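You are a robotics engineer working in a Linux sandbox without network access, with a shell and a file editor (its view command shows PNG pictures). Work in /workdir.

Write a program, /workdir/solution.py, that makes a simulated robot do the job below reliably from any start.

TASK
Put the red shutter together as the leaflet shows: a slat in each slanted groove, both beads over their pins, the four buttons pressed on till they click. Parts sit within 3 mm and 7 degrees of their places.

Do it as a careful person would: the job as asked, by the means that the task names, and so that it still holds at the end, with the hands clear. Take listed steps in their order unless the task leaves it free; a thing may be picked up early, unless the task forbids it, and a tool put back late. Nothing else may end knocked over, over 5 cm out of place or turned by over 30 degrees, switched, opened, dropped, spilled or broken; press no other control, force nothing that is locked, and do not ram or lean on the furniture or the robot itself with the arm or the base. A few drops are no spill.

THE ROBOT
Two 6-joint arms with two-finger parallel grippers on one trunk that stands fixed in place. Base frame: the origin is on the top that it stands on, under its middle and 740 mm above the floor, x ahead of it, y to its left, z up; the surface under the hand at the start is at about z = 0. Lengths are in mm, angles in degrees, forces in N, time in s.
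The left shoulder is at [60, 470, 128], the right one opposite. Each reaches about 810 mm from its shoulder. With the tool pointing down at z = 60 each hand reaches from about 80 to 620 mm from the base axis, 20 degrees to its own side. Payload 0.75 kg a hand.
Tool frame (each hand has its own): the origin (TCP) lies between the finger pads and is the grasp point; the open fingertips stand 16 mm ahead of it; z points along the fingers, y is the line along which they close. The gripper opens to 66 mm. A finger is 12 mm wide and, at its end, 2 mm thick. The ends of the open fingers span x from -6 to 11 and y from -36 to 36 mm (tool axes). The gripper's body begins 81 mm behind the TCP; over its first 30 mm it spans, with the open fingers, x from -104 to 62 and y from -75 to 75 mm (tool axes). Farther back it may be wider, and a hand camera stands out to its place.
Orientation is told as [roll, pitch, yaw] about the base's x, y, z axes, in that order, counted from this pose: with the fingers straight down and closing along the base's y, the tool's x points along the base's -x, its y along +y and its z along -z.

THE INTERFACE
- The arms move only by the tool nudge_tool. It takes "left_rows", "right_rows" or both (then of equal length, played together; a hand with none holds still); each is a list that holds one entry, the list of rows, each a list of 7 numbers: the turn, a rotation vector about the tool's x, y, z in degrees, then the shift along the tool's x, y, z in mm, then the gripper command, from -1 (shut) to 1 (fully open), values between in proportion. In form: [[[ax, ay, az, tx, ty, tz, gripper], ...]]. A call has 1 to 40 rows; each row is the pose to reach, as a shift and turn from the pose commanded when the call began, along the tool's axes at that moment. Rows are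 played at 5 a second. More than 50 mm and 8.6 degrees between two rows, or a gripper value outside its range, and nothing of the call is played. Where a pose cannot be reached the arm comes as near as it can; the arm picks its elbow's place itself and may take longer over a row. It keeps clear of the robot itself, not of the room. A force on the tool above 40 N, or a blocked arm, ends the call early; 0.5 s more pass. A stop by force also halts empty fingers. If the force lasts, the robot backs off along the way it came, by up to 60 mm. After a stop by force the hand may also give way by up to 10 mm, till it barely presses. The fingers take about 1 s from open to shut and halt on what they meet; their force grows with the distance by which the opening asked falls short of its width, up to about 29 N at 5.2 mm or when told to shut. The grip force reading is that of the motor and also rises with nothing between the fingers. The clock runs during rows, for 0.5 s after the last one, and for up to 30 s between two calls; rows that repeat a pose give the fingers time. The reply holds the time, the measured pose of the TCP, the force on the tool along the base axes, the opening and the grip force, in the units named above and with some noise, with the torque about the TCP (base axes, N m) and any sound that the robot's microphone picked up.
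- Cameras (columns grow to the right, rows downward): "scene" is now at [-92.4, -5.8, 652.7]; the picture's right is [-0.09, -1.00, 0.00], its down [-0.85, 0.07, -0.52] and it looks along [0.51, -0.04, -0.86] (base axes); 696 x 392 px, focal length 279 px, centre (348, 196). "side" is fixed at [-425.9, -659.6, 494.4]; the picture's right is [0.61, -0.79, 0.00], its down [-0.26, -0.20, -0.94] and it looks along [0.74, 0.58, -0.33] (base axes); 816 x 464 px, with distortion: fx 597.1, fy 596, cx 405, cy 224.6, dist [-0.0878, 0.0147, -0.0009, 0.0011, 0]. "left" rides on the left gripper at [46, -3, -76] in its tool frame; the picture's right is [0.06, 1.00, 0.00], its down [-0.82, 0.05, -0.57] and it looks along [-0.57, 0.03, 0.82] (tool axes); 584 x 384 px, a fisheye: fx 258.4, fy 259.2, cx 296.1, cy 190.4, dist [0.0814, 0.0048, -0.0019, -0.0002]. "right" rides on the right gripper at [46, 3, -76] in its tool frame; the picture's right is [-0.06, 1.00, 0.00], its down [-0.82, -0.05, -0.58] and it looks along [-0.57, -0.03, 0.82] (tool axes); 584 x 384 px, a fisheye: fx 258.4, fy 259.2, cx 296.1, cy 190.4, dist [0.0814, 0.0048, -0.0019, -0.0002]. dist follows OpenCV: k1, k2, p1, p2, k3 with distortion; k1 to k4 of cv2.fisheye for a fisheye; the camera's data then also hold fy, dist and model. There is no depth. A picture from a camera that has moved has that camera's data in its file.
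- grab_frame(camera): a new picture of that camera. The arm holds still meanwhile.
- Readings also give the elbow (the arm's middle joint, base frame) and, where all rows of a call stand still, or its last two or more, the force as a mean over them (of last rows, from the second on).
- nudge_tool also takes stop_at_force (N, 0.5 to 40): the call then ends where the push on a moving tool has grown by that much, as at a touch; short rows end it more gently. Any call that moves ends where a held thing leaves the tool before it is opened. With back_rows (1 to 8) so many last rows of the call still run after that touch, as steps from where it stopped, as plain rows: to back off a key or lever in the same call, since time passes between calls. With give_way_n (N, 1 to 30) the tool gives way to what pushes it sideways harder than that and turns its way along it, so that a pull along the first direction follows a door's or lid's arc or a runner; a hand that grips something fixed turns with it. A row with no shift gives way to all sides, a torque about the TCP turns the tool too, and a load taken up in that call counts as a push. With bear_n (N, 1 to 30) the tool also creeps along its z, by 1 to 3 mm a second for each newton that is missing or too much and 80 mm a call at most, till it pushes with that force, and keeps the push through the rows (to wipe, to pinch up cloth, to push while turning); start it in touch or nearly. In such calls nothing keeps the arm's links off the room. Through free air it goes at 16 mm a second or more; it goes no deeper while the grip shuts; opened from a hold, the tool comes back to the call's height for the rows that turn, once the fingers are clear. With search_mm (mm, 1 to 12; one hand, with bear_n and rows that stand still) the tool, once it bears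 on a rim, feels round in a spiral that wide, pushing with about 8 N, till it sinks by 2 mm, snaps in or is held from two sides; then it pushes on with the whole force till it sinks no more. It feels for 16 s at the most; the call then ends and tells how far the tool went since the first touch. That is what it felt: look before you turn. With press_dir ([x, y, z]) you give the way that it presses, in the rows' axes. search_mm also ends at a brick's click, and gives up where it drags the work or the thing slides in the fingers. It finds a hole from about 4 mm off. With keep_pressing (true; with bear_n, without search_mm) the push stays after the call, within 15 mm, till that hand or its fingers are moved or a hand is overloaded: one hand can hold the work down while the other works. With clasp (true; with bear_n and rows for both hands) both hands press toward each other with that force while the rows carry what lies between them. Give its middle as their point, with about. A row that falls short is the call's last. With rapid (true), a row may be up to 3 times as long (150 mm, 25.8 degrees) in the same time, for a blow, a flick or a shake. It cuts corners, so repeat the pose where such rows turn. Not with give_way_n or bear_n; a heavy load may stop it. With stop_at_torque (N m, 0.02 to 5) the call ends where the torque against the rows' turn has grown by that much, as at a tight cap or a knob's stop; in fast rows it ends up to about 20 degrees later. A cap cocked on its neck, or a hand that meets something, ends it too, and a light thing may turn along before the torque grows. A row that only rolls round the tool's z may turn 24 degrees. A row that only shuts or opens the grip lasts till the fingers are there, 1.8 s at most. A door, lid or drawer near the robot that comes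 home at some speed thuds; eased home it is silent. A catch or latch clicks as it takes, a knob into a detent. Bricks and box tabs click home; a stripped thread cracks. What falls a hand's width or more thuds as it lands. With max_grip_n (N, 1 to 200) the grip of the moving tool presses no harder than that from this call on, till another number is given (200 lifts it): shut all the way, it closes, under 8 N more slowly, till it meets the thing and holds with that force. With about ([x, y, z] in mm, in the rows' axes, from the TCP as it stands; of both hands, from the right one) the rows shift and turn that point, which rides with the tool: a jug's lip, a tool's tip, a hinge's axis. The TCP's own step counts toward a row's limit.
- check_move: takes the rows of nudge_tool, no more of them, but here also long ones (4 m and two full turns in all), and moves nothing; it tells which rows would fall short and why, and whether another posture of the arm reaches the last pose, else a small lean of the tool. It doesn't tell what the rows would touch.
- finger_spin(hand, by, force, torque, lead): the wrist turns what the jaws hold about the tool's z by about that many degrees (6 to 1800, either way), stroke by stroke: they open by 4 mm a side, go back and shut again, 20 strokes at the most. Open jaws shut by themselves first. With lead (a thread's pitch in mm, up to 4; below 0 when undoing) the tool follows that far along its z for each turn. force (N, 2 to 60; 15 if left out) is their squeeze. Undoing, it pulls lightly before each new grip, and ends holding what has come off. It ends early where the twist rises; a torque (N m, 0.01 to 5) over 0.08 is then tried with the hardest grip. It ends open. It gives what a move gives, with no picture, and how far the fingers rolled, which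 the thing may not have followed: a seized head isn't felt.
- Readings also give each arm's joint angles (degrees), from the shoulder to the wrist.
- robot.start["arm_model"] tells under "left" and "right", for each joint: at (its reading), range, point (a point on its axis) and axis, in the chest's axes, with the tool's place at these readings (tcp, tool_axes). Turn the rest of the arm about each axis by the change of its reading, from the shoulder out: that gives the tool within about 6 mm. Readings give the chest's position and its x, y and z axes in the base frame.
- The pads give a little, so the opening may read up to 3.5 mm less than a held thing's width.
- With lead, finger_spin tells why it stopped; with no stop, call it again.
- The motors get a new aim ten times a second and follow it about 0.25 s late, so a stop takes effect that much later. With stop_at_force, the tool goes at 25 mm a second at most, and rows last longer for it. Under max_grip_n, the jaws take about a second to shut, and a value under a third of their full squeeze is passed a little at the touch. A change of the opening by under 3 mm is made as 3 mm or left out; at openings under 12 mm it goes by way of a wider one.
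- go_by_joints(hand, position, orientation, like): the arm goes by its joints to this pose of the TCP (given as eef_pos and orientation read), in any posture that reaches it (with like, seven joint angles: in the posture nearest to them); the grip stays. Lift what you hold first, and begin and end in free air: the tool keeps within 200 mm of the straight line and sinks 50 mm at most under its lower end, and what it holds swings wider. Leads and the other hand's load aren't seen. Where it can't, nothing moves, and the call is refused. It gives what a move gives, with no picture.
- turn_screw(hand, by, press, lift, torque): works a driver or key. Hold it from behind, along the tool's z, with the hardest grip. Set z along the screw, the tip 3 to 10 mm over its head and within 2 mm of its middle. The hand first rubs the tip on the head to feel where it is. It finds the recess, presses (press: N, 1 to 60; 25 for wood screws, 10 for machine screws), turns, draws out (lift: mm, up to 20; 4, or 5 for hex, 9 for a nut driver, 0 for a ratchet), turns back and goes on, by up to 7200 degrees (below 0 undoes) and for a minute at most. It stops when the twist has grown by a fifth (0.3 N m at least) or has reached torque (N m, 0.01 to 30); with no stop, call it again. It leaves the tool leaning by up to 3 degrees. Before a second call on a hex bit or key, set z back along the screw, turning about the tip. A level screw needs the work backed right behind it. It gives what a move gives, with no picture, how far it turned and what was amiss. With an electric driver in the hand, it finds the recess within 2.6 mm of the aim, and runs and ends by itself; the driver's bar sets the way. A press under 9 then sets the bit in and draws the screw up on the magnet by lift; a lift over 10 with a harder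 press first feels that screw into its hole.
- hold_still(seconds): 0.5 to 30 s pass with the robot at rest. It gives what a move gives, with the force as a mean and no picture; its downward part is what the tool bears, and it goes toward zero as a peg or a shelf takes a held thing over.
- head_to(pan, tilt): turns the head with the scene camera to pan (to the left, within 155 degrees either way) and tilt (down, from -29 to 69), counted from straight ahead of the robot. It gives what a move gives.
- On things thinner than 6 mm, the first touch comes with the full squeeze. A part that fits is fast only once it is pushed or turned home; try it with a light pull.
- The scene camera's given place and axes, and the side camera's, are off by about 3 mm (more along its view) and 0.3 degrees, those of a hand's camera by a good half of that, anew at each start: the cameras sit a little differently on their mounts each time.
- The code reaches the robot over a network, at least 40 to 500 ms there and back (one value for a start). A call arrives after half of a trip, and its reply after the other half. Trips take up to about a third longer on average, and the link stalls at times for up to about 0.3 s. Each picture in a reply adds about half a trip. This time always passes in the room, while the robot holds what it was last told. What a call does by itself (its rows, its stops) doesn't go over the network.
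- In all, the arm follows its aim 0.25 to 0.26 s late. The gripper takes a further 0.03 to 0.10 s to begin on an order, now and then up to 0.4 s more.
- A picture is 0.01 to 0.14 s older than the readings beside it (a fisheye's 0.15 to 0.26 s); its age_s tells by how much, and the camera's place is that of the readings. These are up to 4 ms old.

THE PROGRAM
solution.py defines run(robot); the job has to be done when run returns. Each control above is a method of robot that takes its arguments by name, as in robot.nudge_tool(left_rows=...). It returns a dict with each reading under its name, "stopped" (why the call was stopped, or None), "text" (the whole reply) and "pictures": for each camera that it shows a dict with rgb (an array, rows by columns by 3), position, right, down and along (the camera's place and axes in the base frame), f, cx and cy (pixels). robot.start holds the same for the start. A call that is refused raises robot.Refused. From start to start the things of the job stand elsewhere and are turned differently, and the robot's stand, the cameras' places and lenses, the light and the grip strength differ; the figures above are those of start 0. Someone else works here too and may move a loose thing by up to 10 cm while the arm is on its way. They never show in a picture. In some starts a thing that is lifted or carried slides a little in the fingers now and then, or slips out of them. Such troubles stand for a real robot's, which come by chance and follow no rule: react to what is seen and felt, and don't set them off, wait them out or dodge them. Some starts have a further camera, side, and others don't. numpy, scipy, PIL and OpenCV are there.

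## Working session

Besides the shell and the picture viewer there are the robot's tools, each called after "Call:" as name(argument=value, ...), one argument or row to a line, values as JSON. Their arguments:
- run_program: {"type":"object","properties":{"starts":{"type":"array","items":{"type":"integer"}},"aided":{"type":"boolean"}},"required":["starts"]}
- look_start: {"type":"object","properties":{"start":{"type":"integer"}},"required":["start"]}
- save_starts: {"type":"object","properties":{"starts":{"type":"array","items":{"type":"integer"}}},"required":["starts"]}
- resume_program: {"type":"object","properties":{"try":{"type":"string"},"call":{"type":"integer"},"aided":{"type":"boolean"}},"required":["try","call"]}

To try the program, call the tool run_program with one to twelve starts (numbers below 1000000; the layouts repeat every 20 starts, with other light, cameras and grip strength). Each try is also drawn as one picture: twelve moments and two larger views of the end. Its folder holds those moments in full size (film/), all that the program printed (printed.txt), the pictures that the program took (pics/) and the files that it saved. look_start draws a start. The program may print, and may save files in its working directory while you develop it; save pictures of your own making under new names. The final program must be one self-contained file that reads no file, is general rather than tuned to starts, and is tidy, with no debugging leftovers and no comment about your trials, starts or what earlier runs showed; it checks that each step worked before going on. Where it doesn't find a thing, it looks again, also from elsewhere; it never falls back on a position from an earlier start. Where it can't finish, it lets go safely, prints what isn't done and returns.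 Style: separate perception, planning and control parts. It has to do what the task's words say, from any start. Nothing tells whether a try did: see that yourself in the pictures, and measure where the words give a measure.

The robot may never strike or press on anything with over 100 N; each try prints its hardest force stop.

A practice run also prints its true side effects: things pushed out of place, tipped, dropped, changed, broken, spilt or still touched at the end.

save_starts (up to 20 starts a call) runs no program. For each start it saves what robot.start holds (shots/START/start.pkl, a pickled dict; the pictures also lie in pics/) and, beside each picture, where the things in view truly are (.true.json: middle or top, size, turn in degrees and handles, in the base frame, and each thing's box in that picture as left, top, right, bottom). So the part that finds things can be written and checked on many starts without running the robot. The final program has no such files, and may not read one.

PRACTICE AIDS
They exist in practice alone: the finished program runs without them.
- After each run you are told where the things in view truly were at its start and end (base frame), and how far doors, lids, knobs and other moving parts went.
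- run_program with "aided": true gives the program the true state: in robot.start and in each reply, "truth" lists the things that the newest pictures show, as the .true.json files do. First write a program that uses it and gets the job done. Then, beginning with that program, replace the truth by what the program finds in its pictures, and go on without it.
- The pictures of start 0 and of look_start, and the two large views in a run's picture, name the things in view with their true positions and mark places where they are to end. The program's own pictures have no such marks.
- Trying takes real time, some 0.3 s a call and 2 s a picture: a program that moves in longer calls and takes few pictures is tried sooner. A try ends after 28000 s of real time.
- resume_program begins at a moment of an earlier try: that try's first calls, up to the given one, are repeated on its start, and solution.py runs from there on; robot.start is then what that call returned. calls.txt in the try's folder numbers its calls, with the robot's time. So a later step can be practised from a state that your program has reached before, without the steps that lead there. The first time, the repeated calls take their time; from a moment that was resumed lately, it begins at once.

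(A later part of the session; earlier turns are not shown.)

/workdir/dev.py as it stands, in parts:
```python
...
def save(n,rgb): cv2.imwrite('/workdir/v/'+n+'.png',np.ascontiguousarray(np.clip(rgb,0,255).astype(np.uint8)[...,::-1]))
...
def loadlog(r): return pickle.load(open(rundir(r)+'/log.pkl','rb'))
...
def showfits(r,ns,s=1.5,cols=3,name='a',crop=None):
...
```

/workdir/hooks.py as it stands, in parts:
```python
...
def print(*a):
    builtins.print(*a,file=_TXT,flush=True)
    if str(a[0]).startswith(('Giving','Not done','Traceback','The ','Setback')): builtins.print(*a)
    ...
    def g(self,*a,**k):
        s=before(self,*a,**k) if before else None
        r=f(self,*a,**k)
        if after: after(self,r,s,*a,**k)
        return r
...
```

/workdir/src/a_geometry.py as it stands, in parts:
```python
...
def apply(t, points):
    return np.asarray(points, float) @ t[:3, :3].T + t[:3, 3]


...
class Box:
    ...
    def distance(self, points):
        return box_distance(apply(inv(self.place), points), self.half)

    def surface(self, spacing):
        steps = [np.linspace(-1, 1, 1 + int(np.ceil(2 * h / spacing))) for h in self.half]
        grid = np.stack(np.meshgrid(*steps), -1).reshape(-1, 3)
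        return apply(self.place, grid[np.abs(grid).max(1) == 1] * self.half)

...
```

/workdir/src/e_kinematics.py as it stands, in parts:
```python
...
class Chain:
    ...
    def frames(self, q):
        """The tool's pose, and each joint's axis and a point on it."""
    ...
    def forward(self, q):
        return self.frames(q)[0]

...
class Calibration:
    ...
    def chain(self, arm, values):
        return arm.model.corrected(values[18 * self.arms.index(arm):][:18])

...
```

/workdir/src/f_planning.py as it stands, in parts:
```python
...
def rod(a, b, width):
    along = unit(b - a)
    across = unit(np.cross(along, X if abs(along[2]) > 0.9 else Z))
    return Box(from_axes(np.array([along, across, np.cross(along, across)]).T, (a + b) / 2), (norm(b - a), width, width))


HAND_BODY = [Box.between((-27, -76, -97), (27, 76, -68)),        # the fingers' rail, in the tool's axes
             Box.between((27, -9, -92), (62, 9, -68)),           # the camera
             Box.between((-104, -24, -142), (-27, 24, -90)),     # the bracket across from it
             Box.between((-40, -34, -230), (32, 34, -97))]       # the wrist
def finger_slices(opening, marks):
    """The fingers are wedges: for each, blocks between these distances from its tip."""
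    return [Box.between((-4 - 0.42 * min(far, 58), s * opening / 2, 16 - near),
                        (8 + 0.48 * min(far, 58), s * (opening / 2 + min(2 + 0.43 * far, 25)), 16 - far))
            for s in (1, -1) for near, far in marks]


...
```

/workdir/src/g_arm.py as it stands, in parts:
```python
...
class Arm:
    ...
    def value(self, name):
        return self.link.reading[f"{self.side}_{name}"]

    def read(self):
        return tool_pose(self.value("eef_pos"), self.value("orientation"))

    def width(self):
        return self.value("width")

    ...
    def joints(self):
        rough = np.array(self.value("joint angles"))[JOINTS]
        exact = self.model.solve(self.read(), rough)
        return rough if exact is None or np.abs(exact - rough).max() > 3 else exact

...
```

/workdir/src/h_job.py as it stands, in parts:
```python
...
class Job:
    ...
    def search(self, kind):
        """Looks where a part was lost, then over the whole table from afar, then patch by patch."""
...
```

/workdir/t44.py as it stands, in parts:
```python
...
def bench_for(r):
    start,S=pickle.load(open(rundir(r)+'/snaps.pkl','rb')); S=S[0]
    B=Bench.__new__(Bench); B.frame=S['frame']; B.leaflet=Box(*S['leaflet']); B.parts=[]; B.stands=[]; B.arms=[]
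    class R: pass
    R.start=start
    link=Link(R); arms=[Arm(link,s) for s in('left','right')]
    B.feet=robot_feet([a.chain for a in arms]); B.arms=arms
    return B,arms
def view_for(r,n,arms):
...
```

```bash
cd /workdir && cat > bt.py <<'E'
import sys,glob,re
for d in sorted(glob.glob('runs/%s*'%sys.argv[1])):
    L=open(d+'/log.txt').read().split('\n'); print('==',d[5:])
    for i,l in enumerate(L):
        if 'TAKE button' in l:
            blk=[]
            for m in L[i+1:]:
                if 'TAKE' in m: break
                blk.append(m)
            t='\n'.join(blk); g=lambda p:(re.search(p,t) or [0,''])[1]
            sq=lambda s:re.sub(r'\s+',' ',s)
            print(sq(l.split('TAKE')[0]+l.split('->')[1].split('t=')[0]),'| d',sq(g(r'held d \[(.*?)\]'))[:14],g(r'held d \[.*?\] (\S+)'),'| ab',sq(g(r'above \[(.*?)\]'))[:14],'| st',sq(g(r'stage \[(.*?)\]'))[:14],'F',g(r'stage .*?F \[(.*?)\]'),'MISS'*('MISS' in t),'NOFIT'*('NOFIT' in t))
E
python3 bt.py 030
```

```text
== 030_start40
c339 p89 [ 86. -130. 68.] right 0  | d   | ab  | st  F   
c348 p91 [ 86. -130. 68.] right -40  | d 0. 0. 0. 0. 0. 21/0.63 | ab  0.8 -0.7 16.1 | st -0.8 -0.5 8.4  F 1.0, 3.9, 10.8 MISS NOFIT
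c372 p94 [ 86. -130. 68.] right 0  | d  0.1 -0.1 0. 0 30/0.87 | ab  0.1 0.4 12.2  | st -0.5 0.3 2.3 0 F 5.6, 4.9, 1.1  
c396 p97 [ 86. 130. 68.] left 0  | d  0.2 0.1 0. -0 33/0.89 | ab  0.3 0.2 15.8  | st  2.1 0. 6.2 -0 F 1.5, -1.1, 8.8 MISS NOFIT
c420 p100 [ 86. 130. 68.] left 0  | d -0.9 0. -0. -0 27/0.84 | ab -0.2 -0.1 12.8 | st  0.3 -0. 7.4 0 F 1.5, -1.3, 14.5 MISS 
c440 p103 [ 86. 130. 68.] left 0  | d -1.3 0.1 -0. 0 31/0.86 | ab -0.4 0.3 14.2  | st  0.7 0.1 1.2 - F 5.8, -3.5, 7.4  
c462 p106 [ -86. -130. 68.] right 0  | d  0.3 -0.2 0. 0 30/1.00 | ab -0.4 0.2 12.4  | st  0.2 -0.2 1.6  F -1.2, 0.3, 6.3  
c484 p109 [-86. 130. 68.] left 0  | d  0.5 0.1 0. 0. 35/0.92 | ab  0.2 -0. 13.7  | st  0.2 0.1 1.9 0 F 0.7, -0.1, 3.3  
== 030_start41
c332 p90 [ 86. -130. 68.] right 0  | d -0.2 -0.1 -0.  33/0.83 | ab  1.4 0.1 16. - | st  0.9 -0.1 7.6  F 0.4, 0.1, 11.9 MISS 
c357 p93 [ 86. -130. 68.] right 0  | d -1.1 -0.1 -0.  31/0.82 | ab  0.8 -0.1 14.8 | st  1.5 -0.2 7.6  F 2.6, 1.1, 11.5 MISS 
c380 p96 [ 86. -130. 68.] right 0  | d -1.5 -0.1 -0.4 27/0.79 | ab -0.2 -0.1 13.5 | st  0.5 0.3 2. -0 F 1.8, 1.0, 4.2  
c401 p99 [ 86. 130. 68.] left -14  | d  0.8 0.1 -0. - 31/0.94 | ab -0.4 -0.4 13.7 | st -0.8 0.3 8.4 - F 8.5, -8.6, 3.6 MISS 
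c423 p102 [ 86. 130. 68.] left 14  | d -0.3 0. 0.1 -0 30/0.80 | ab  0.1 -1.1 14.4 | st  0.3 -0.2 1.2  F 1.1, -1.7, 4.8  
c450 p105 [ -86. -130. 68.] right -14  | d  0.9 -0.1 0. - 35/0.97 | ab -0.4 -0.1 13.5 | st  0.5 -0.4 1.7  F 0.7, 0.4, 5.5  
c474 p108 [-86. 130. 68.] left 0  | d -0.1 0.2 0. -0 34/0.92 | ab -0.2 0.2 12.3  | st  0.4 0.5 1.7 0 F 0.2, -1.5, 3.3  
== 030_start42
c312 p84 [ 86. -130. 68.] right 0  | d -0.2 -0.2 -0.  26/0.81 | ab -0.2 0.2 14. 0 | st -0.3 0. 2. 0.  F 1.1, 1.1, 2.6  
c335 p87 [ 86. 130. 68.] left 0  | d -0.3 0. -0. 0. 31/0.89 | ab  1.1 -1. 16. - | st -0.1 -0.7 2. - F -1.2, 1.7, 2.9  
c360 p90 [ -86. -130. 68.] right 0  | d  1.1 -0.2 0. - 27/0.90 | ab -0.2 -0.1 13.6 | st -0.1 0. 1.8 0. F 2.1, 1.4, 3.4  
c382 p93 [-86. 130. 68.] left 0  | d  0.7 0. 0. -0. 35/0.94 | ab  0.4 0.2 14.8  | st  0. -0.1 2. -0 F 0.1, 0.5, 3.2  
== 030_start43
c339 p88 [ 86. -130. 68.] right 0  | d -0.2 -0.1 -0.  32/0.87 | ab -0.2 -0.2 14.3 | st  1.1 -0.1 7.2  F 1.8, 1.0, 11.4 MISS 
c365 p91 [ 86. -130. 68.] right 0  | d -1.4 -0.1 -0.  28/0.82 | ab  0.4 -0.1 13.5 | st  1.6 -0.2 6.8  F 1.6, 0.5, 13.2 MISS 
c386 p94 [ 86. -130. 68.] right 0  | d -1.1 -0. 0.1 - 26/0.78 | ab  0.1 0.1 15.4  | st  0.5 0. 2.6 0. F 2.4, 0.8, 4.3  
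c410 p97 [ 86. 130. 68.] left 14  | d -1.5 -0.1 0. - 37/0.88 | ab  0.2 0.3 15.1  | st  0.3 -1. 1.8 - F -1.2, 1.4, 3.0  
c434 p100 [ -86. -130. 68.] right -28  | d  0.3 -0.3 -0.2 26/0.81 | ab -0.3 -0.2 14.1 | st  0.4 -0.2 2.3  F 0.2, 0.5, 4.9  
c458 p103 [-86. 130. 68.] left 0  | d -0.3 -0.1 0. - 34/0.87 | ab -0. -0.3 14.1  | st 0.4 0.3 2.1 0. F -0.4, 0.8, 2.3  
== 030_start44
c315 p83 [ 86. -130. 68.] right 0  | d  0.4 -0.3 -0.  31/0.82 | ab  0.6 -0.9 13.4 | st -0.2 0.4 1.2 - F 4.2, 0.8, 7.1  
c340 p86 [ 86. 130. 68.] left 14  | d -0.6 -0.1 0. 0 35/0.85 | ab -0.1 0.2 12.6  | st  0.6 0.6 5.3 - F 3.6, -5.2, 2.0 MISS 
c361 p89 [ 86. 130. 68.] left 14  | d -0.3 -0.1 0. 0 35/0.83 | ab -0.3 -0.1 14.2 | st  1.3 0.2 6.9 0 F 3.3, -2.4, 7.3 MISS 
c382 p92 [ 86. 130. 68.] left 14  | d -0.6 -0.1 0. - 35/0.83 | ab  0.2 -0.2 14.7 | st  0.6 0.7 2.1 - F 1.4, -1.7, 2.4  
c403 p95 [ -86. -130. 68.] right 0  | d  0.9 -0.2 0. 0 29/0.90 | ab -0.1 -0.3 13.4 | st 0.2 0.3 1.3 0. F 0.5, 1.0, 4.7  
c426 p98 [-86. 130. 68.] left 0  | d  0.5 -0.1 -0.  32/0.89 | ab  0.3 -0.2 14.9 | st 0.3 1.2 1.7 0. F 1.0, -0.1, 3.4  
== 030_start45
c355 p90 [ 86. -130. 68.] right 0  | d  0.5 -0.1 -0.  33/0.87 | ab -0.2 -0.3 14.6 | st -0.9 0.6 1.6 0 F 0.0, -0.6, 4.5  
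c377 p93 [ 86. 130. 68.] left 0  | d -0. 0.2 -0. -0 35/0.97 | ab -0.3 1.2 13.3  | st -0.8 -0.4 1.8  F 0.5, -1.3, 6.0  
c403 p96 [ -86. -130. 68.] right -28  | d   | ab  | st  F   
c413 p98 [ -86. -130. 68.] right 0  | d  0.3 -0.1 0. 0 27/0.87 | ab -0.2 0.3 14.6  | st -0.2 0. 1.5 0. F 0.4, -1.1, 3.8  
c437 p102 [-86. 130. 68.] right -28  | d -0.8 -0.1 -0.2 29/0.85 | ab -0.4 0.2 15.1  | st -3.2 0.7 5.7 0 F 1.7, 1.3, 9.4 MISS 
c460 p105 [-86. 130. 68.] right 0  | d  0.4 -0.2 0. 0 31/0.97 | ab  0.4 0.8 12.8  | st  1.5 0.4 7. 0. F 1.4, 5.8, 13.6 MISS 
c484 p108 [-86. 130. 68.] right 0  | d -1.4 -0.1 -0.  28/0.88 | ab  0.3 0.5 13.5  | st  1.5 -0.2 1.2  F 0.7, 1.8, 3.6  
== 030_start46
c336 p91 [ 86. -130. 68.] right 0  | d  0.1 -0.3 -0.  31/0.91 | ab  0.2 0.4 14.9  | st  1.9 0.2 8.1 0 F 2.5, 1.4, 14.4 MISS 
c362 p94 [ 86. -130. 68.] right 0  | d  0.3 -0.3 -0.  27/0.81 | ab -1.4 -0.6 12.9 | st -0.3 -0.2 1.7  F 1.0, 1.7, 5.0  
c388 p97 [ 86. 130. 68.] left -28  | d 0. 0. 0. 0. 0. 22/0.69 | ab  1.5 0.8 14. 0 | st  0.6 1.4 8.2 0 F 0.7, -4.4, 11.7 MISS NOFIT
c413 p100 [ 86. 130. 68.] left 14  | d  0.2 0.1 0. -0 38/0.95 | ab  0.2 -0.4 14.  | st  1.6 -0.2 6.5  F 4.2, -4.0, 11.2 MISS NOFIT
c436 p103 [ 86. 130. 68.] left 14  | d   | ab  | st  F   
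c440 p105 [ 86. 130. 68.] left 14  | d -0.7 0.1 0. 0. 39/0.93 | ab  0.2 -0.4 14.7 | st -0.1 -0.3 1.5  F 1.6, -1.9, 4.1  
c461 p108 [ -86. -130. 68.] right 0  | d  0.2 -0.2 0. 0 27/0.97 | ab  0.3 0.4 14.6  | st  0.2 0. 1.8 0. F -0.8, -1.9, 4.9  
c483 p111 [-86. 130. 68.] left 0  | d  0.3 0.1 0. -0 35/0.94 | ab  0. -0.8 14.5  | st -0.1 -0.1 1.6  F 0.7, -2.3, 4.0  
== 030_start47
c316 p85 [ 86. -130. 68.] right 0  | d  0.1 -0.1 0. 0 28/0.90 | ab -0.4 0.5 14.3  | st -0.1 0.6 1.5 - F 2.1, 2.0, 7.2  
c341 p88 [ 86. 130. 68.] left -14  | d  1.4 -0.1 -0.  30/0.91 | ab  1.1 0.6 16.2  | st  0.3 -0.7 1.8  F -6.8, 8.0, 2.6  
c366 p91 [ -86. -130. 68.] right 0  | d  0.4 0. 0. -0. 28/0.90 | ab -0.4 0.1 13.5  | st  0.2 -0.1 2.2  F 1.1, 0.7, 3.9  
c393 p94 [-86. 130. 68.] left -14  | d  0.9 -0.2 -0.2 29/0.85 | ab  0.2 0.4 13.8  | st  0.5 -0.2 1.8  F 0.4, -0.8, 5.0  
== 030_start48
c344 p91 [ 86. -130. 68.] right 28  | d  0. 0. 0. -0.  32/0.75 | ab -0.2 -0.2 13.4 | st  0.4 0.9 1.8 - F 1.3, 0.9, 3.7  NOFIT
c385 p95 [ 86. 130. 68.] left 0  | d  0.2 0.1 0. -0 32/0.84 | ab  0.3 -0.1 13.7 | st  0. 0.2 1.5 -0 F 2.8, -1.8, 7.0  
c411 p98 [ -86. -130. 68.] left -28  | d   | ab  | st  F   
c419 p102 [ -86. -130. 68.] right 0  | d  0.3 -0.2 0. 0 30/0.91 | ab  0.1 0.1 14.6  | st  1.3 -0. 1.9 0 F 1.4, 1.9, 3.7  
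c445 p105 [-86. 130. 68.] left 0  | d  0.2 0.1 -0. - 37/0.97 | ab  0.2 -0.6 14.  | st  0.6 0.3 3.2 0 F -0.2, -1.9, 4.1  
== 030_start49
c314 p83 [ 86. -130. 68.] right 0  | d  0.4 -0.2 0. 0 33/0.85 | ab  0.2 -0.2 14.  | st  0.4 0.3 3.4 - F 0.1, -0.3, 8.4  
c335 p86 [ 86. 130. 68.] left 0  | d  0.5 -0. -0. 0 28/0.83 | ab -0.3 -0.3 14.4 | st -0.4 -0.3 1.5  F 1.3, -0.7, 2.6  
c357 p89 [ -86. -130. 68.] right 0  | d  0.3 -0.1 0. - 27/0.89 | ab -0.1 0.1 13.8  | st  0.4 0.1 2.7 - F 0.3, -1.4, 3.7  
c379 p92 [-86. 130. 68.] left 0  | d  0.1 -0.1 0. - 37/0.97 | ab -0.4 -0. 13.7  | st -0.2 0.1 2. 0. F 0.1, -1.2, 3.2  
== 030_start50
c315 p82 [ 86. -130. 68.] right 0  | d -0.5 -0. 0. -0 30/0.88 | ab -0.3 0.5 14.1  | st -0.1 0.5 1.8 0 F -0.2, 0.3, 4.0  
c339 p85 [ 86. 130. 68.] left 0  | d  0. 0.1 -0. -0 31/0.86 | ab  0.7 -0.7 14.8 | st -0.8 -0.6 1.8  F -5.5, 4.3, 3.5  
c365 p88 [ -86. -130. 68.] right 0  | d  0.3 -0. 0. -0 29/0.96 | ab -0.4 -0.4 14.  | st -0.2 -0. 1.5 - F 0.6, 1.7, 4.5  
c388 p91 [-86. 130. 68.] left 0  | d -0.1 0. 0. -0. 36/0.92 | ab  0.4 -0.3 13.9 | st  0.3 -0.1 1.6  F 1.3, -1.7, 6.0  
== 030_start51
c311 p83 [ 86. -130. 68.] right 0  | d  0.3 -0.2 -0.4 26/0.72 | ab  0.3 -0.4 13.6 | st  0.3 0.5 2.3 - F 1.4, 0.8, 2.9  
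c335 p86 [ 86. 130. 68.] left 14  | d -0.2 0.1 0. -0 37/0.88 | ab  0.4 0.2 13.4  | st  0.7 0.3 3.7 - F 3.6, -3.8, 10.1  NOFIT
c359 p89 [ -86. -130. 68.] right 0  | d  1. -0.2 0. 0. 28/0.88 | ab  0.5 -0.1 14.1 | st  0.2 -0.2 1.7  F 1.5, 0.5, 3.0  
c386 p92 [-86. 130. 68.] left 0  | d  0. 0.1 0. 0.  34/0.87 | ab  0. 0.4 15.7 0 | st  1.2 0.5 6.7 0 F 1.4, -2.6, 3.9 MISS 
c408 p95 [-86. 130. 68.] left 0  | d -0.9 0.1 0. -0 36/0.92 | ab -0.2 -0.5 13.6 | st  2. 0.7 6.7 0. F 0.0, 1.1, 9.8 MISS 
c431 p98 [-86. 130. 68.] left 0  | d -0.6 0.2 0. 0. 35/0.97 | ab -0.1 -0.3 14.4 | st  1. 0.4 1.4 0. F 2.1, -1.4, 7.8  
```

```bash
cd /workdir && for s in 40 41 43 45 48; do echo == $s; grep -B7 "slat missed\|bead missed" runs/030_start$s/log.txt | grep -v "Setback\|MISS\|seated" | cut -c1-135; done; grep -B3 -A3 "stopped" runs/030_start4[356]/log.txt | cut -c13-230
```

```text
== 40
c112 p35 TAKE slat [ 383. -237.   24.] -> [  0. -10.  32.] right 0 t=251
   p37 held d [ 0.2 -0.1  6.8  0.1 -0.1 -0.1] 76/0.86/0.86 83/0.93/0.95 
   stand d 6.8 calls 5 F [-3.3, -4.8, 1.7]
   p38 held d [-0.1 -0.1 -0.6 -0.2 -0.6 -0.4] 71/0.68/0.93 
   above [-0.1 -0.8 47.  -0.2  0.1  0.1] right
   p39 stage [ 0.9 -0.5 32.5  0.4 -2.3 -0.1] F [-6.2, -7.1, -0.1] d [-0.5  0.3 -1.1 -0.5 -2.1  0.4] 81/0.93/0.93 
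== 41
   p26 held d [ 0.1 -0.2 -0.4 -0.  -0.1  0.1] 75/0.89/0.91 
   stand d -0.9 calls 4 F [-4.4, -5.7, 7.6]
   p27 held d [-1.3 -0.1  2.1  0.6  6.  -0.1] 55/0.65/0.00 62/0.65/0.90 67/0.74/0.77 
   above [-0.1 -0.  47.3 -0.  -0.1  0.1] right
   p28 stage [ 1.4 -0.  32.1  0.3  0.9 -0.4] F [-0.9, -1.9, 3.2] d [-0.1  0.1 -0.  -0.1  1.   0.3] 66/0.66/0.88 80/0.93 77/0.91 
   p29 stage [ 2.4  0.6 24.5  0.7  0.6  0.1] F [-7.5, -9.8, 18.6] d [-0.3 -0.1  0.9 -0.2  0.7 -0.3] 66/0.66/0.89 76/0.89 76/0.89 
== 43
   last [ 0.8  0.5 17.8  0.1 -0.3 -0. ] F [-5.4, -7.8, 1.5]
c290 p76 TAKE bead [184. -95.  16.] -> [86.  0. 56.] right 0 t=696
   p78 held d [ 0.8  0.2 -0.7  0.   0.6 -0.2] 177/0.89 178/0.89 168/0.84 176/0.87 159/0.77 147/0.68 
   above [ 0.1  0.1 24.4 -0.2  0.2 -0.1] right
   p79 stage [ 0.6 -0.2 18.6 -0.4  0.2 -0.1] F [0.8, 0.6, 14.1] d [ 0.  -0.1  0.2 -0.   0.3  0.1] 189/0.90 190/0.91 176/0.82 188/0.88 1
--
   p82 stage [ 1.4 -0.3  1.8 -0.3  0.1 -0.1] F [0.7, 1.1, 2.8] d [-0.8 -0.1  0.5  0.3 -0.   0. ] 173/0.78 171/0.76 169/0.74 161/0.69 15
   last [ 1.4 -0.3  1.8 -0.3  0.1 -0.1] F [0.7, 1.1, 2.8]
c311 p82 TAKE bead [232. -97.  16.] -> [-86.   0.  56.] left 0 t=752
   p84 held d [-1.3  2.5 -0.9 -0.   0.4 -1.6] 210/0.93 210/0.94 210/0.94 190/0.79 183/0.78 182/0.73 
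   above [-0.2 -0.6 24.9 -0.1  0.1 -0. ] left
   p85 stage [ 0.8 -0.8 15.1 -0.2 -1.7 -0.5] F [1.7, -2.6, 3.3] d [-0.3 -1.2 -2.3 -0.  -1.6  0.8] 195/0.87 195/0.87 193/0.86 197/0.89 1
== 45
c67 p24 TAKE slat [ 282. -414.   24.] -> [  0. -76.  32.] right 0 t=201
   p26 held d [ 0.5 -0.  -0.6 -0.  -0.1  0. ] 82/0.93/0.95 
   stand d -1.1 calls 4 F [-5.2, -7.8, 9.9]
   p27 held d [-0.1 -0.   0.4 -0.   0.5  0. ] 74/0.87/0.90 72/0.86/0.86 76/0.89/0.91 
   above [-1.7  0.2 46.1 -0.1  0.1 -0.6] right
   p28 stage [-1.5  0.9 32.4 -0.1  3.3 -0.8] F [-1.0, -2.6, 7.1] d [ 1.5  0.   1.5  0.3  3.3 -0.1] 45/0.65/0.00 68/0.82/0.92 
--
   last [-0.6 -0.1  1.4  0.   0.2  0. ] F [0.1, 0.3, 5.7]
c326 p84 TAKE bead [ 140. -101.   16.] -> [-86.   0.  56.] left 0 t=840
   p86 NOFRAME 155/0.65
   p86 held d [ 0.2  1.6 -1.1 -0.   0.7 -0.9] 199/0.89 200/0.90 181/0.78 194/0.85 180/0.78 170/0.70 
   above [ 0.4 -0.3 25.6  0.1 -0.3  0.1] left
   p87 stage [-0.2 -1.3 16.6 -0.  -1.3 -0.4] F [0.0, -0.9, 4.2] d [ 0.1 -0.7 -1.7 -0.  -1.   0.4] 198/0.88 197/0.88 175/0.75 178/0.73 1
== 48
   p30 held d [ 0.6 -0.1 -0.6 -0.  -0.1 -0. ] 79/0.92 
   stand d -1.4 calls 4 F [-0.6, -1.9, 7.2]
   p31 held d [-0.   0.1  0.3  0.   0.3 -0.1] 74/0.89/0.90 74/0.89/0.89 74/0.87/0.90 
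   above [ 0.4  0.2 47.4 -0.  -0.2 -0.1] right
   p32 stage [ 0.7  0.2 31.2  0.5 -1.1  0.2] F [-5.8, -6.7, 1.6] d [ 0.8  0.1  0.2 -0.5 -0.7 -0.1] 67/0.66/0.88 82/0.94 80/0.92 
   p33 stage [  2.4   1.4  26.    0.7 -10.8   0.3] F [-5.4, -7.0, 3.4] d [ -0.7   0.5  -5.8  -0.5 -10.5   0.1] 54/0.55/0.00 73/0.87 83/
--
   p42 held d [ 0.2 -0.  -0.4 -0.  -0.1 -0.1] 76/0.89/0.96 
   stand d -1.6 calls 4 F [-7.4, -9.0, 5.7]
   p43 held d [ 0.1  0.1  0.2  0.   0.2 -0.1] 76/0.89/0.92 
   above [ 0.4 -0.2 47.2  0.2 -0.   0. ] right
   p44 stage [ 2.3  0.7 33.8  0.3 -0.3  0.4] F [-4.5, -5.9, 2.5] d [ 0.5 -0.   0.  -0.  -0.  -0.1] 71/0.69/0.93 
   p45 stage [ 2.5  1.7 22.9  0.5 -4.6  0.8] F [-6.6, -9.7, 1.7] d [-0.3  0.3 -2.7 -0.2 -4.3 -0.3] 60/0.61/0.00 66/0.66/0.89 74/0.87 
rt43/log.txt-   MISS
rt43/log.txt-Setback: a button missed its seat.
rt43/log.txt-c358 p91  SET DOWN
rt43/log.txt:  [362] nudge_tool stopped in row 6 (right hand): the force on the tool passed its limit at 48 N (the readings are from after the stop); the commanded pose is now the me 
rt43/log.txt-   stand d -2.5 calls 4 F [1.1, -0.4, 1.3]
rt43/log.txt-c365 p91 TAKE button [ 220. -280.    8.] -> [  86. -130.   68.] right 0 t=885
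rt43/log.txt-   stand d 0.1 calls 4 F [-1.1, -0.9, 12.5]

rt43/log.txt-   MISS
rt43/log.txt-Setback: a button missed its seat.
rt43/log.txt-c379 p94  SET DOWN
rt43/log.txt:  [383] nudge_tool stopped in row 6 (right hand): the force on the tool passed its limit at 47 N (the readings are from after the stop); the commanded pose is now the me 
rt43/log.txt-   stand d -1.6 calls 4 F [0.3, 0.9, 1.6]
rt43/log.txt-c386 p94 TAKE button [ 220. -280.    8.] -> [  86. -130.   68.] right 0 t=941
rt43/log.txt-   stand d 0.1 calls 4 F [1.3, 0.6, 14.2]

rt45/log.txt-  [402] nudge_tool  heard: snap
rt45/log.txt-   push 12.0 [377.4, 46.6, 92.3] [-0.6, 1.0, 16.1]
rt45/log.txt-c403 p96 TAKE button [ 120. -369.    8.] -> [ -86. -130.   68.] right -28 t=1028
rt45/log.txt:  [407] nudge_tool stopped in row 9 (right hand): the force on the tool passed its limit at 40 N (the readings are from after the stop); the commanded pose is now the me 
rt45/log.txt-Setback: a button was not gripped.
rt45/log.txt-c413 p98 look button [ 120. -369.    0.] lacking 0
rt45/log.txt-c413 p98 TAKE button [-36. -97.   8.] -> [ -86. -130.   68.] right 0 t=1060

rt46/log.txt-   last [ 0.1  0.4 17.8  0.2 -0.2 -0.2] F [0.4, -0.1, 3.2]
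rt46/log.txt-   p24 seated -0.6 451/0.96 59/0.80/0.83 59/0.80/0.82
rt46/log.txt-c67 p24 TAKE slat [ 375. -361.   24.] -> [  0. -76.  32.] right 0 t=199
rt46/log.txt:  [72] nudge_tool stopped in row 9 (right hand): the held thing left the tool; the commanded pose is now the measured one 
rt46/log.txt-Setback: a slat is not in the fingers.
rt46/log.txt-c75 p26 look slat flat slat [ 373. -350.    0.] lacking 0
rt46/log.txt-c75 p26 TAKE slat [ 381. -433.   30.] -> [  0. -76.  32.] right 0 t=214

rt46/log.txt-   last [ 0.1  0.1 17.5  0.1 -0.   0. ] F [-4.3, -3.9, -0.4]
rt46/log.txt-   p32 seated -0.7 457/0.96 72/0.90 73/0.91
rt46/log.txt-c96 p32 TAKE slat [ 369. -358.   24.] -> [  0. -43.  32.] right 0 t=261
rt46/log.txt:  [103] nudge_tool stopped in row 8 (right hand): the held thing left the tool; the commanded pose is now the measured one 
rt46/log.txt-Setback: a slat is not in the fingers.
rt46/log.txt-c106 p35 look slat flat slat [ 372. -365.    0.] lacking 0
rt46/log.txt-c106 p35 TAKE slat [ 380. -404.   24.] -> [  0. -43.  32.] right 0 t=276

rt46/log.txt-   MISS
rt46/log.txt-Setback: a button missed its seat.
rt46/log.txt-c355 p94  SET DOWN
rt46/log.txt:  [359] nudge_tool stopped in row 6 (right hand): the force on the tool passed its limit at 54 N (the readings are from after the stop); the commanded pose is now the me 
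rt46/log.txt-   stand d -1.3 calls 4 F [-0.3, 0.2, 7.1]
rt46/log.txt-c362 p94 TAKE button [ 220. -320.    8.] -> [  86. -130.   68.] right 0 t=874
rt46/log.txt-   stand d 0.2 calls 3 F [1.7, -0.4, 15.4]
```

```bash
cd /workdir && python3 - <<'E'
from dev import *
for r,a,b in (('030_start43',359,365),('030_start46',356,361),('030_start45',404,411),('030_start40',340,348)):
    print(r)
    for l in loadlog(r):
        if l[0]=='call' and a<=l[1]<=b:
            k,rep=l[3],l[4]; s='right'
            print(l[1],l[2],len(k.get(s+'_rows',[[]])[0]),np.round(k.get(s+'_rows',[[[0]*7]])[0][-1][3:],1),rep[s+'_eef_pos'],rep[s+'_orientation'],'F',rep[s+'_wrist_force'],'w',rep[s+'_width'],rep[s+'_joint angles'],(rep['stopped'] or '')[:20])
E
```

```text
030_start43
359 nudge_tool 14 [254.3 107.2  75.4  -1. ] [216.3, -282.3, 43.7] [1.4, 1.5, 38.1] F [0.8, 0.0, 3.8] w 16.5 [48.9, -8.2, 0.0, 137.5, 2.1, 52.0, 9.4] 
360 nudge_tool 11 [-0.5 -1.9 26.  -1. ] [216.5, -283.3, 18.9] [1.2, 1.7, 37.9] F [-1.0, -1.6, 11.9] w 16.5 [48.8, -4.2, 0.0, 139.5, 2.1, 46.2, 9.4] 
361 nudge_tool 6 [-0.1  0.   4.5 -1. ] [216.6, -283.4, 16.1] [1.2, 1.7, 37.8] F [-2.8, -3.5, 21.8] w 15.8 [48.8, -3.7, 0.0, 139.7, 2.1, 45.6, 9.4] 
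362 nudge_tool 6 [-0.1 -0.1  4.5 -1. ] [216.6, -283.4, 16.1] [1.2, 1.6, 37.8] F [1.1, -0.4, 1.3] w 15.8 [48.8, -3.8, 0.0, 139.7, 2.1, 45.5, 9.4] stopped in row 6 (ri
363 nudge_tool 5 [ 3.  -0.3 -0.9 -1. ] [215.5, -284.6, 16.0] [1.2, 1.7, 37.8] F [4.6, 4.0, -3.4] w 15.8 [48.8, -4.0, 0.0, 140.0, 2.1, 45.5, 9.5] 
364 nudge_tool 2 [ 0.   0.   0.  -0.1] [214.6, -284.1, 16.2] [1.5, 1.9, 38.1] F [0.1, 2.2, -1.0] w 29.8 [48.7, -4.0, 0.0, 140.0, 2.5, 45.7, 8.9] 
365 nudge_tool 9 [ -0.8   3.4 -52.1  -0.1] [213.2, -283.3, 64.9] [1.7, 2.2, 38.2] F [-0.4, 0.3, -4.8] w 29.8 [48.9, -11.1, 0.0, 135.5, 2.4, 57.5, 9.4] 
030_start46
356 nudge_tool 13 [277.5  70.5  58.4  -1. ] [226.6, -317.8, 43.4] [-2.3, -1.9, 39.3] F [1.1, 0.5, 4.2] w 16.1 [44.6, -13.4, 0.0, 143.0, -3.2, 48.9, 7.3] 
357 nudge_tool 11 [ 1.4  2.  26.2 -1. ] [225.2, -316.9, 17.1] [-1.7, -1.7, 39.4] F [-2.8, -1.8, 11.3] w 15.9 [44.5, -8.9, 0.0, 145.2, -2.8, 42.2, 7.1] 
358 nudge_tool 6 [ 0.1 -0.3  4.5 -1. ] [225.2, -316.9, 16.2] [-1.7, -1.6, 39.4] F [-7.0, -5.3, 32.3] w 15.9 [44.5, -8.6, 0.0, 145.2, -2.8, 42.1, 7.1] 
359 nudge_tool 7 [ 0.2  0.3  4.5 -1. ] [225.2, -316.9, 16.4] [-1.7, -1.6, 39.3] F [-0.3, 0.2, 7.1] w 15.9 [44.5, -8.7, 0.0, 145.2, -2.8, 42.1, 7.1] stopped in row 6 (ri
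360 nudge_tool 5 [ 2.8 -1.6 -0.1 -1. ] [225.3, -318.0, 16.4] [-1.9, -1.7, 39.4] F [3.9, 4.1, 1.0] w 15.9 [44.4, -8.8, 0.0, 145.3, -3.1, 42.1, 7.2] 
361 nudge_tool 2 [ 0.   0.   0.  -0.1] [228.2, -321.4, 16.4] [-2.3, -1.7, 39.5] F [3.4, -4.4, 5.2] w 29.0 [43.6, -8.9, 0.0, 145.4, -3.6, 42.1, 6.7] 
030_start45
404 nudge_tool 0 [0 0 0 0] [268.9, -473.4, 234.8] [-1.1, 0.3, 4.8] F [0.5, 0.7, 0.3] w 0.0 [0.1, -28.4, 0.0, 115.6, -1.1, 92.9, -4.8] 
405 nudge_tool 15 [121.6 144.2 168.4  -0.1] [135.5, -347.7, 65.1] [1.2, 29.1, 65.5] F [-2.0, -5.4, 1.4] w 30.0 [60.2, -8.9, 0.0, 139.2, -1.4, 78.9, -4.5] Traceback (most recent call last):
  File "<stdin>", line 7, in <module>
KeyError: 'right_eef_pos'
```

```bash
cd /workdir && cat > cl.py <<'E'
from dev import *
# cl.py run side a b ...
A=sys.argv[1:]
for r,s,a,b in zip(A[::4],A[1::4],A[2::4],A[3::4]):
    print(r)
    for l in loadlog(r):
        if l[0]=='call' and int(a)<=l[1]<=int(b):
            k,rep=l[3],l[4]
            if l[2]=='grab_frame': print(l[1],'pic'); continue
            print(l[1],l[2][:5],len(k.get(s+'_rows',[[]])[0]),np.round(k.get(s+'_rows',[[[0]*7]])[0][-1][3:],1),rep[s+'_eef_pos'],rep[s+'_orientation'],'F',rep[s+'_wrist_force'],'w',rep[s+'_width'],(rep['stopped'] or '')[:20])
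E
python3 cl.py 030_start45 right 405 411 030_start40 right 340 347; grep -A4 "c339 p89" runs/030_start40/log.txt; grep -A6 "c413 p98 look" runs/030_start45/log.txt | cut -c1-120; grep -n "TAKE bead\|bead is not\|look bead\|stopped" runs/030_start40/log.txt | cut -c1-120; python3 -c "
from dev import *
showfits('030_start40',[90,91],1.3,4,'b'); showfits('030_start45',[97,98],1.3,4,'c')
save('a',np.hstack([cv2.imread('v/b.png')[:,:1518,::-1],cv2.imread('v/c.png')[:,:759,::-1]]))"
```

```text
030_start45
405 nudge 15 [121.6 144.2 168.4  -0.1] [135.5, -347.7, 65.1] [1.2, 29.1, 65.5] F [-2.0, -5.4, 1.4] w 30.0 
406 pic
407 nudge 10 [ 4.5 -0.3 54.5 -0.1] [126.4, -364.2, 24.8] [1.3, 28.8, 65.6] F [-1.8, -1.3, 0.6] w 30.0 stopped in row 9 (ri
408 nudge 2 [ 0.  0.  0. -1.] [130.5, -361.3, 27.8] [1.0, 28.2, 65.6] F [3.4, 3.4, 11.7] w 0.0 
409 nudge 2 [ 0.   0.   0.  -0.1] [127.0, -362.6, 26.3] [1.3, 28.8, 65.9] F [0.9, 1.4, 3.6] w 30.0 
410 nudge 9 [ -1.7  -0.9 -55.9  -0.1] [137.9, -342.4, 69.5] [1.2, 29.5, 65.7] F [0.6, 0.0, -5.4] w 30.0 
411 go_by 0 [0 0 0 0] [138.3, -341.8, 69.2] [1.2, 29.2, 65.7] F [2.4, 3.1, -0.1] w 30.0 
030_start40
340 nudge 18 [-14.3 225.6  47.1  -0.1] [88.7, -55.9, 70.2] [0.0, -2.7, 0.6] F [-0.3, 1.1, 3.1] w 29.9 
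341 pic
342 nudge 10 [ 4.8  0.9 50.  -0.1] [85.2, -55.7, 19.3] [0.0, -2.5, 0.8] F [0.5, -0.7, 3.4] w 29.9 
343 nudge 2 [ 0.  0.  0. -1.] [85.2, -55.9, 18.8] [-0.1, -2.5, 0.9] F [0.4, -0.7, 2.9] w 0.0 
344 nudge 2 [ 0.   0.   0.  -0.1] [85.3, -56.0, 18.7] [-0.1, -2.5, 0.9] F [0.5, -1.3, 2.4] w 29.9 
345 nudge 9 [ -4.1   1.7 -61.4  -0.1] [86.6, -56.9, 67.4] [-0.4, -2.8, 0.4] F [-0.5, 0.3, -4.9] w 29.9 
346 nudge 40 [ -31.2   12.7 -116.3    1. ] [111.8, -48.8, 193.3] [2.4, 2.7, -150.9] F [-0.9, -9.2, -3.0] w 66.0 
347 nudge 2 [ 1.3 -4.9  5.7  1. ] [110.5, -43.1, 188.8] [2.0, 2.4, -151.0] F [-0.8, -9.1, -2.1] w 66.0 
c339 p89 TAKE button [ 81. -57.   8.] -> [  86. -130.   68.] right 0 t=722
Setback: a button was not gripped.
c348 p91 look button [ 79. -56.   0.] lacking 0
c348 p91 TAKE button [164. -35.   8.] -> [  86. -130.   68.] right -40 t=755
   stand d 0.1 calls 3 F [1.9, 3.9, 9.6]
c413 p98 look button [ 120. -369.    0.] lacking 0
c413 p98 TAKE button [-36. -97.   8.] -> [ -86. -130.   68.] right 0 t=1060
   stand d -0.5 calls 3 F [-0.5, -1.5, 18.7]
   p100 held d [ 0.3 -0.1  0.   0.  -0.  -0. ] 27/0.87 
   above [-0.2  0.3 14.6  0.   0.1 -0.1] right
   p101 stage [-0.2  0.   1.5  0.1  0.1  0.1] F [0.4, -1.1, 3.8] d [-0.1 -0.  -0.   0.   0.  -0. ] 36/0.98 
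   last [-0.2  0.   1.5  0.1  0.1  0.1] F [0.4, -1.1, 3.8]
3:c36 p14 look bead [187.  45.  16.] lacking 0
101:c286 p77 TAKE bead [190.  45.  17.] -> [86.  0. 56.] left 0 t=604
102:  [291] nudge_tool stopped in row 7 (left hand): the held thing left the tool; the commanded pose is now the measure
103:Setback: a bead is not in the fingers.
104:c294 p79 look bead [189.  44.   0.] lacking 0
105:c294 p79 TAKE bead [188.  48.  17.] -> [86.  0. 56.] left 0 t=622
106:  [299] nudge_tool stopped in row 6 (left hand): the held thing left the tool; the commanded pose is now the measure
107:Setback: a bead is not in the fingers.
108:c302 p81 look bead [188.  48.   0.] lacking 0
109:c302 p81 TAKE bead [240.  45.  17.] -> [86.  0. 56.] left 0 t=641
115:c320 p85 TAKE bead [188.  49.  17.] -> [-86.   0.  56.] right 0 t=682
```

View /workdir/v/a.png

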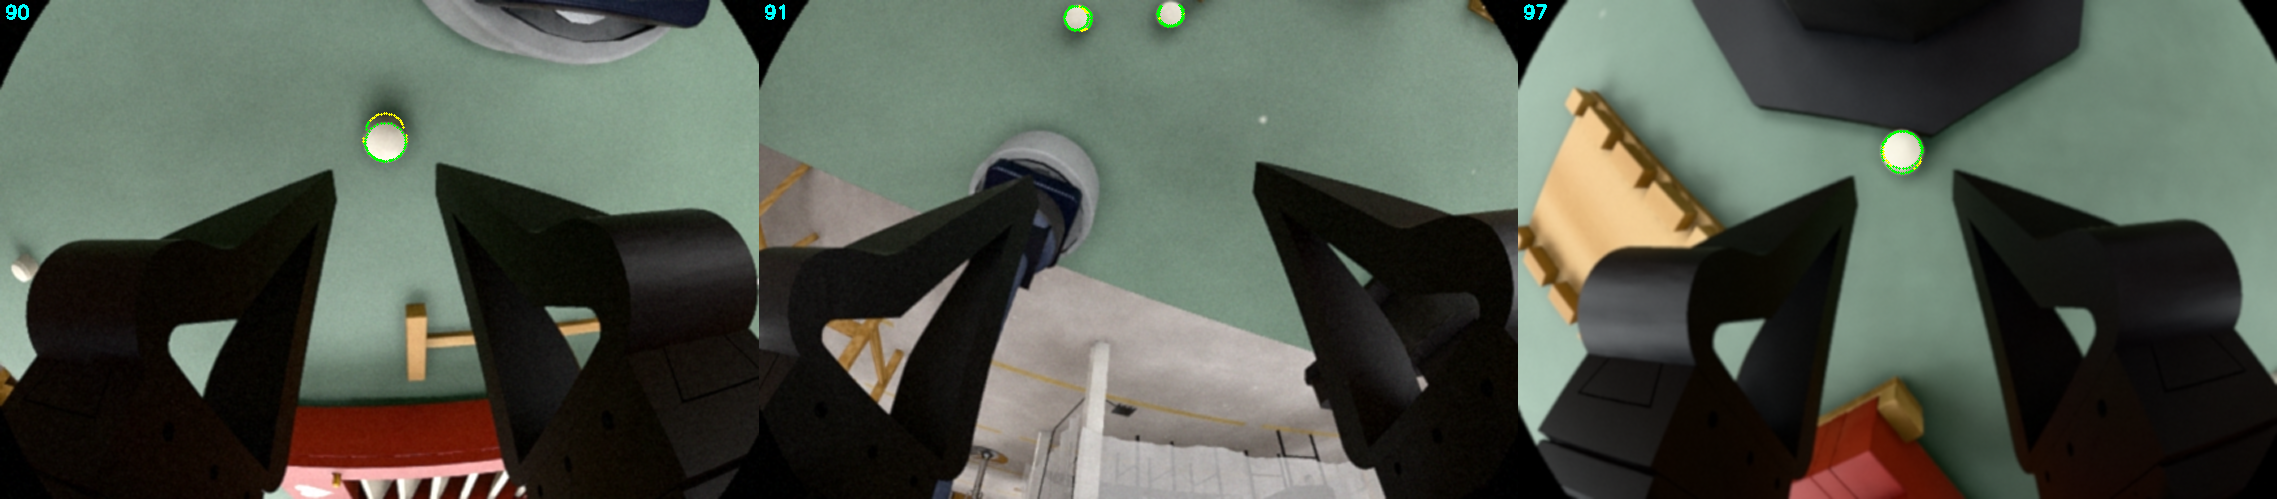

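```bash
cd /workdir && cat > t58.py <<'E'
from t44 import *
r='030_start45'; B,arms=bench_for(r); L=loadlog(r)
v,arm=view_for(r,97,arms)
def at(c):
    for l in L:
        if l[0]=='call' and l[1]<=c: arm.link.reading.update(l[4])
    q=arm.joints(); tool=arm.chain.forward(q); print(c,q,'true',tool[:3,3],'read',arm.read()[:3,3],arm.value('wrist_force'),arm.width())
    for name,blocks in (('body',HAND_BODY),('fing',finger_slices(30,[(0,5),(5,15),(15,36),(36,72)]))):
        for i,b in enumerate(blocks):
            P=apply(tool,b.surface(4)); d=[f.distance(P).min() for f in B.feet]; k=int(np.argmin(d))
            _,_,J=arm.chain.frames(q)
            print('   ',name,i,round(min(d),1),'foot',2*B.feet[k].half,'upper',round(rod(J[1],J[2],80).distance(P).min(),1),'z',P[:,2].min().round(1),'rmin',np.hypot(*(P[:,:2]-arm.chain.shoulder[:2]).T).min().round())
for c in (407,408): at(c)
print([l[1] for l in L if l[0]=='call' and 437<l[1]<445 and l[2]=='grab_frame'])
E
python3 t58.py; python3 cl.py 030_start45 right 438 446;  ls runs/030_start45/film
```

```text
407 [ 60.08  -5.31 146.13  -1.46  68.04  -4.31] true [ 124.47 -359.57   24.2 ] read [ 126.4 -364.2   24.8] [-1.8, -1.3, 0.6] 30.0
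    body 0 71.1 foot [132.    35.64  82.  ] upper 85.2 z 71.7 rmin 136.0
    body 1 49.6 foot [110.   29.7 170. ] upper 51.5 z 96.9 rmin 105.0
    body 2 122.4 foot [204.    55.08  10.  ] upper 142.9 z 55.5 rmin 194.0
    body 3 89.5 foot [132.    35.64  82.  ] upper 89.9 z 91.4 rmin 145.0
    fing 0 10.5 foot [204.    55.08  10.  ] upper 122.1 z 7.2 rmin 112.0
    fing 1 13.7 foot [204.    55.08  10.  ] upper 113.1 z 9.7 rmin 110.0
    fing 2 23.7 foot [204.    55.08  10.  ] upper 95.9 z 14.5 rmin 106.0
    fing 3 39.5 foot [132.    35.64  82.  ] upper 80.4 z 28.7 rmin 107.0
    fing 4 10.4 foot [204.    55.08  10.  ] upper 118.5 z 7.2 rmin 112.0
    fing 5 13.6 foot [204.    55.08  10.  ] upper 109.3 z 9.6 rmin 110.0
    fing 6 23.6 foot [204.    55.08  10.  ] upper 91.3 z 14.4 rmin 106.0
    fing 7 39.4 foot [132.    35.64  82.  ] upper 74.9 z 28.7 rmin 107.0
408 [ 59.76  -5.68 145.35  -1.89  68.56  -4.48] true [ 128.59 -356.71   27.24] read [ 130.5 -361.3   27.8] [3.4, 3.4, 11.7] 0.0
    body 0 75.5 foot [132.    35.64  82.  ] upper 88.1 z 75.3 rmin 139.0
    body 1 53.2 foot [110.   29.7 170. ] upper 54.5 z 100.1 rmin 108.0
    body 2 127.8 foot [204.    55.08  10.  ] upper 145.9 z 60.0 rmin 197.0
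    body 3 93.1 foot [110.   29.7 170. ] upper 93.1 z 95.3 rmin 148.0
    fing 0 15.9 foot [204.    55.08  10.  ] upper 121.8 z 10.2 rmin 117.0
    fing 1 18.6 foot [204.    55.08  10.  ] upper 113.0 z 12.7 rmin 115.0
    fing 2 28.2 foot [204.    55.08  10.  ] upper 96.2 z 17.6 rmin 110.0
    fing 3 43.6 foot [132.    35.64  82.  ] upper 81.8 z 32.1 rmin 110.0
    fing 4 15.9 foot [204.    55.08  10.  ] upper 118.7 z 10.2 rmin 117.0
    fing 5 18.6 foot [204.    55.08  10.  ] upper 109.7 z 12.8 rmin 115.0
    fing 6 28.2 foot [204.    55.08  10.  ] upper 92.3 z 17.7 rmin 111.0
    fing 7 43.6 foot [132.    35.64  82.  ] upper 77.2 z 32.2 rmin 111.0
[439]
030_start45
438 nudge 24 [-11.1 -29.8 126.2  -0.1] [138.9, -350.4, 65.3] [0.9, 28.9, 65.3] F [0.0, 1.8, 4.2] w 30.0 
439 pic
440 nudge 10 [-0.2  1.5 50.4 -0.1] [128.1, -366.2, 22.2] [1.2, 27.7, 65.6] F [-3.4, -4.5, 27.6] w 30.0 
441 nudge 2 [ 0.  0.  0. -1.] [128.2, -366.1, 22.0] [1.1, 27.7, 65.6] F [-2.5, -3.4, 25.8] w 16.8 
442 nudge 9 [ -3.1   0.7 -60.8  -1. ] [137.6, -345.3, 66.4] [1.1, 27.8, 65.6] F [-0.2, -0.7, -6.4] w 16.8 
443 nudge 18 [-304.9   84.8 -190.2   -1. ] [216.8, 13.3, 97.8] [0.8, 26.7, -15.0] F [-5.8, -10.3, 0.1] w 16.8 
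444 nudge 10 [-13.4  -5.   26.4  -1. ] [216.3, 12.6, 75.6] [1.0, 26.9, -14.9] F [1.5, -0.3, 7.3] w 16.8 
445 nudge 6 [-2.5 -0.6  4.4 -1. ] [216.3, 12.9, 75.1] [1.4, 27.1, -14.6] F [3.0, 2.6, 14.6] w 16.8 
446 nudge 7 [ 21.5   4.1 -44.1  -1. ] [216.5, 12.7, 99.2] [0.9, 26.5, -15.0] F [-1.0, -0.6, -5.7] w 16.8 
00_0s.png
01_40s.png
02_76s.png
03_153s.png
04_221s.png
05_307s.png
06_401s.png
07_566s.png
08_780s.png
09_975s.png
10_1151s.png
11_1307s.png
```

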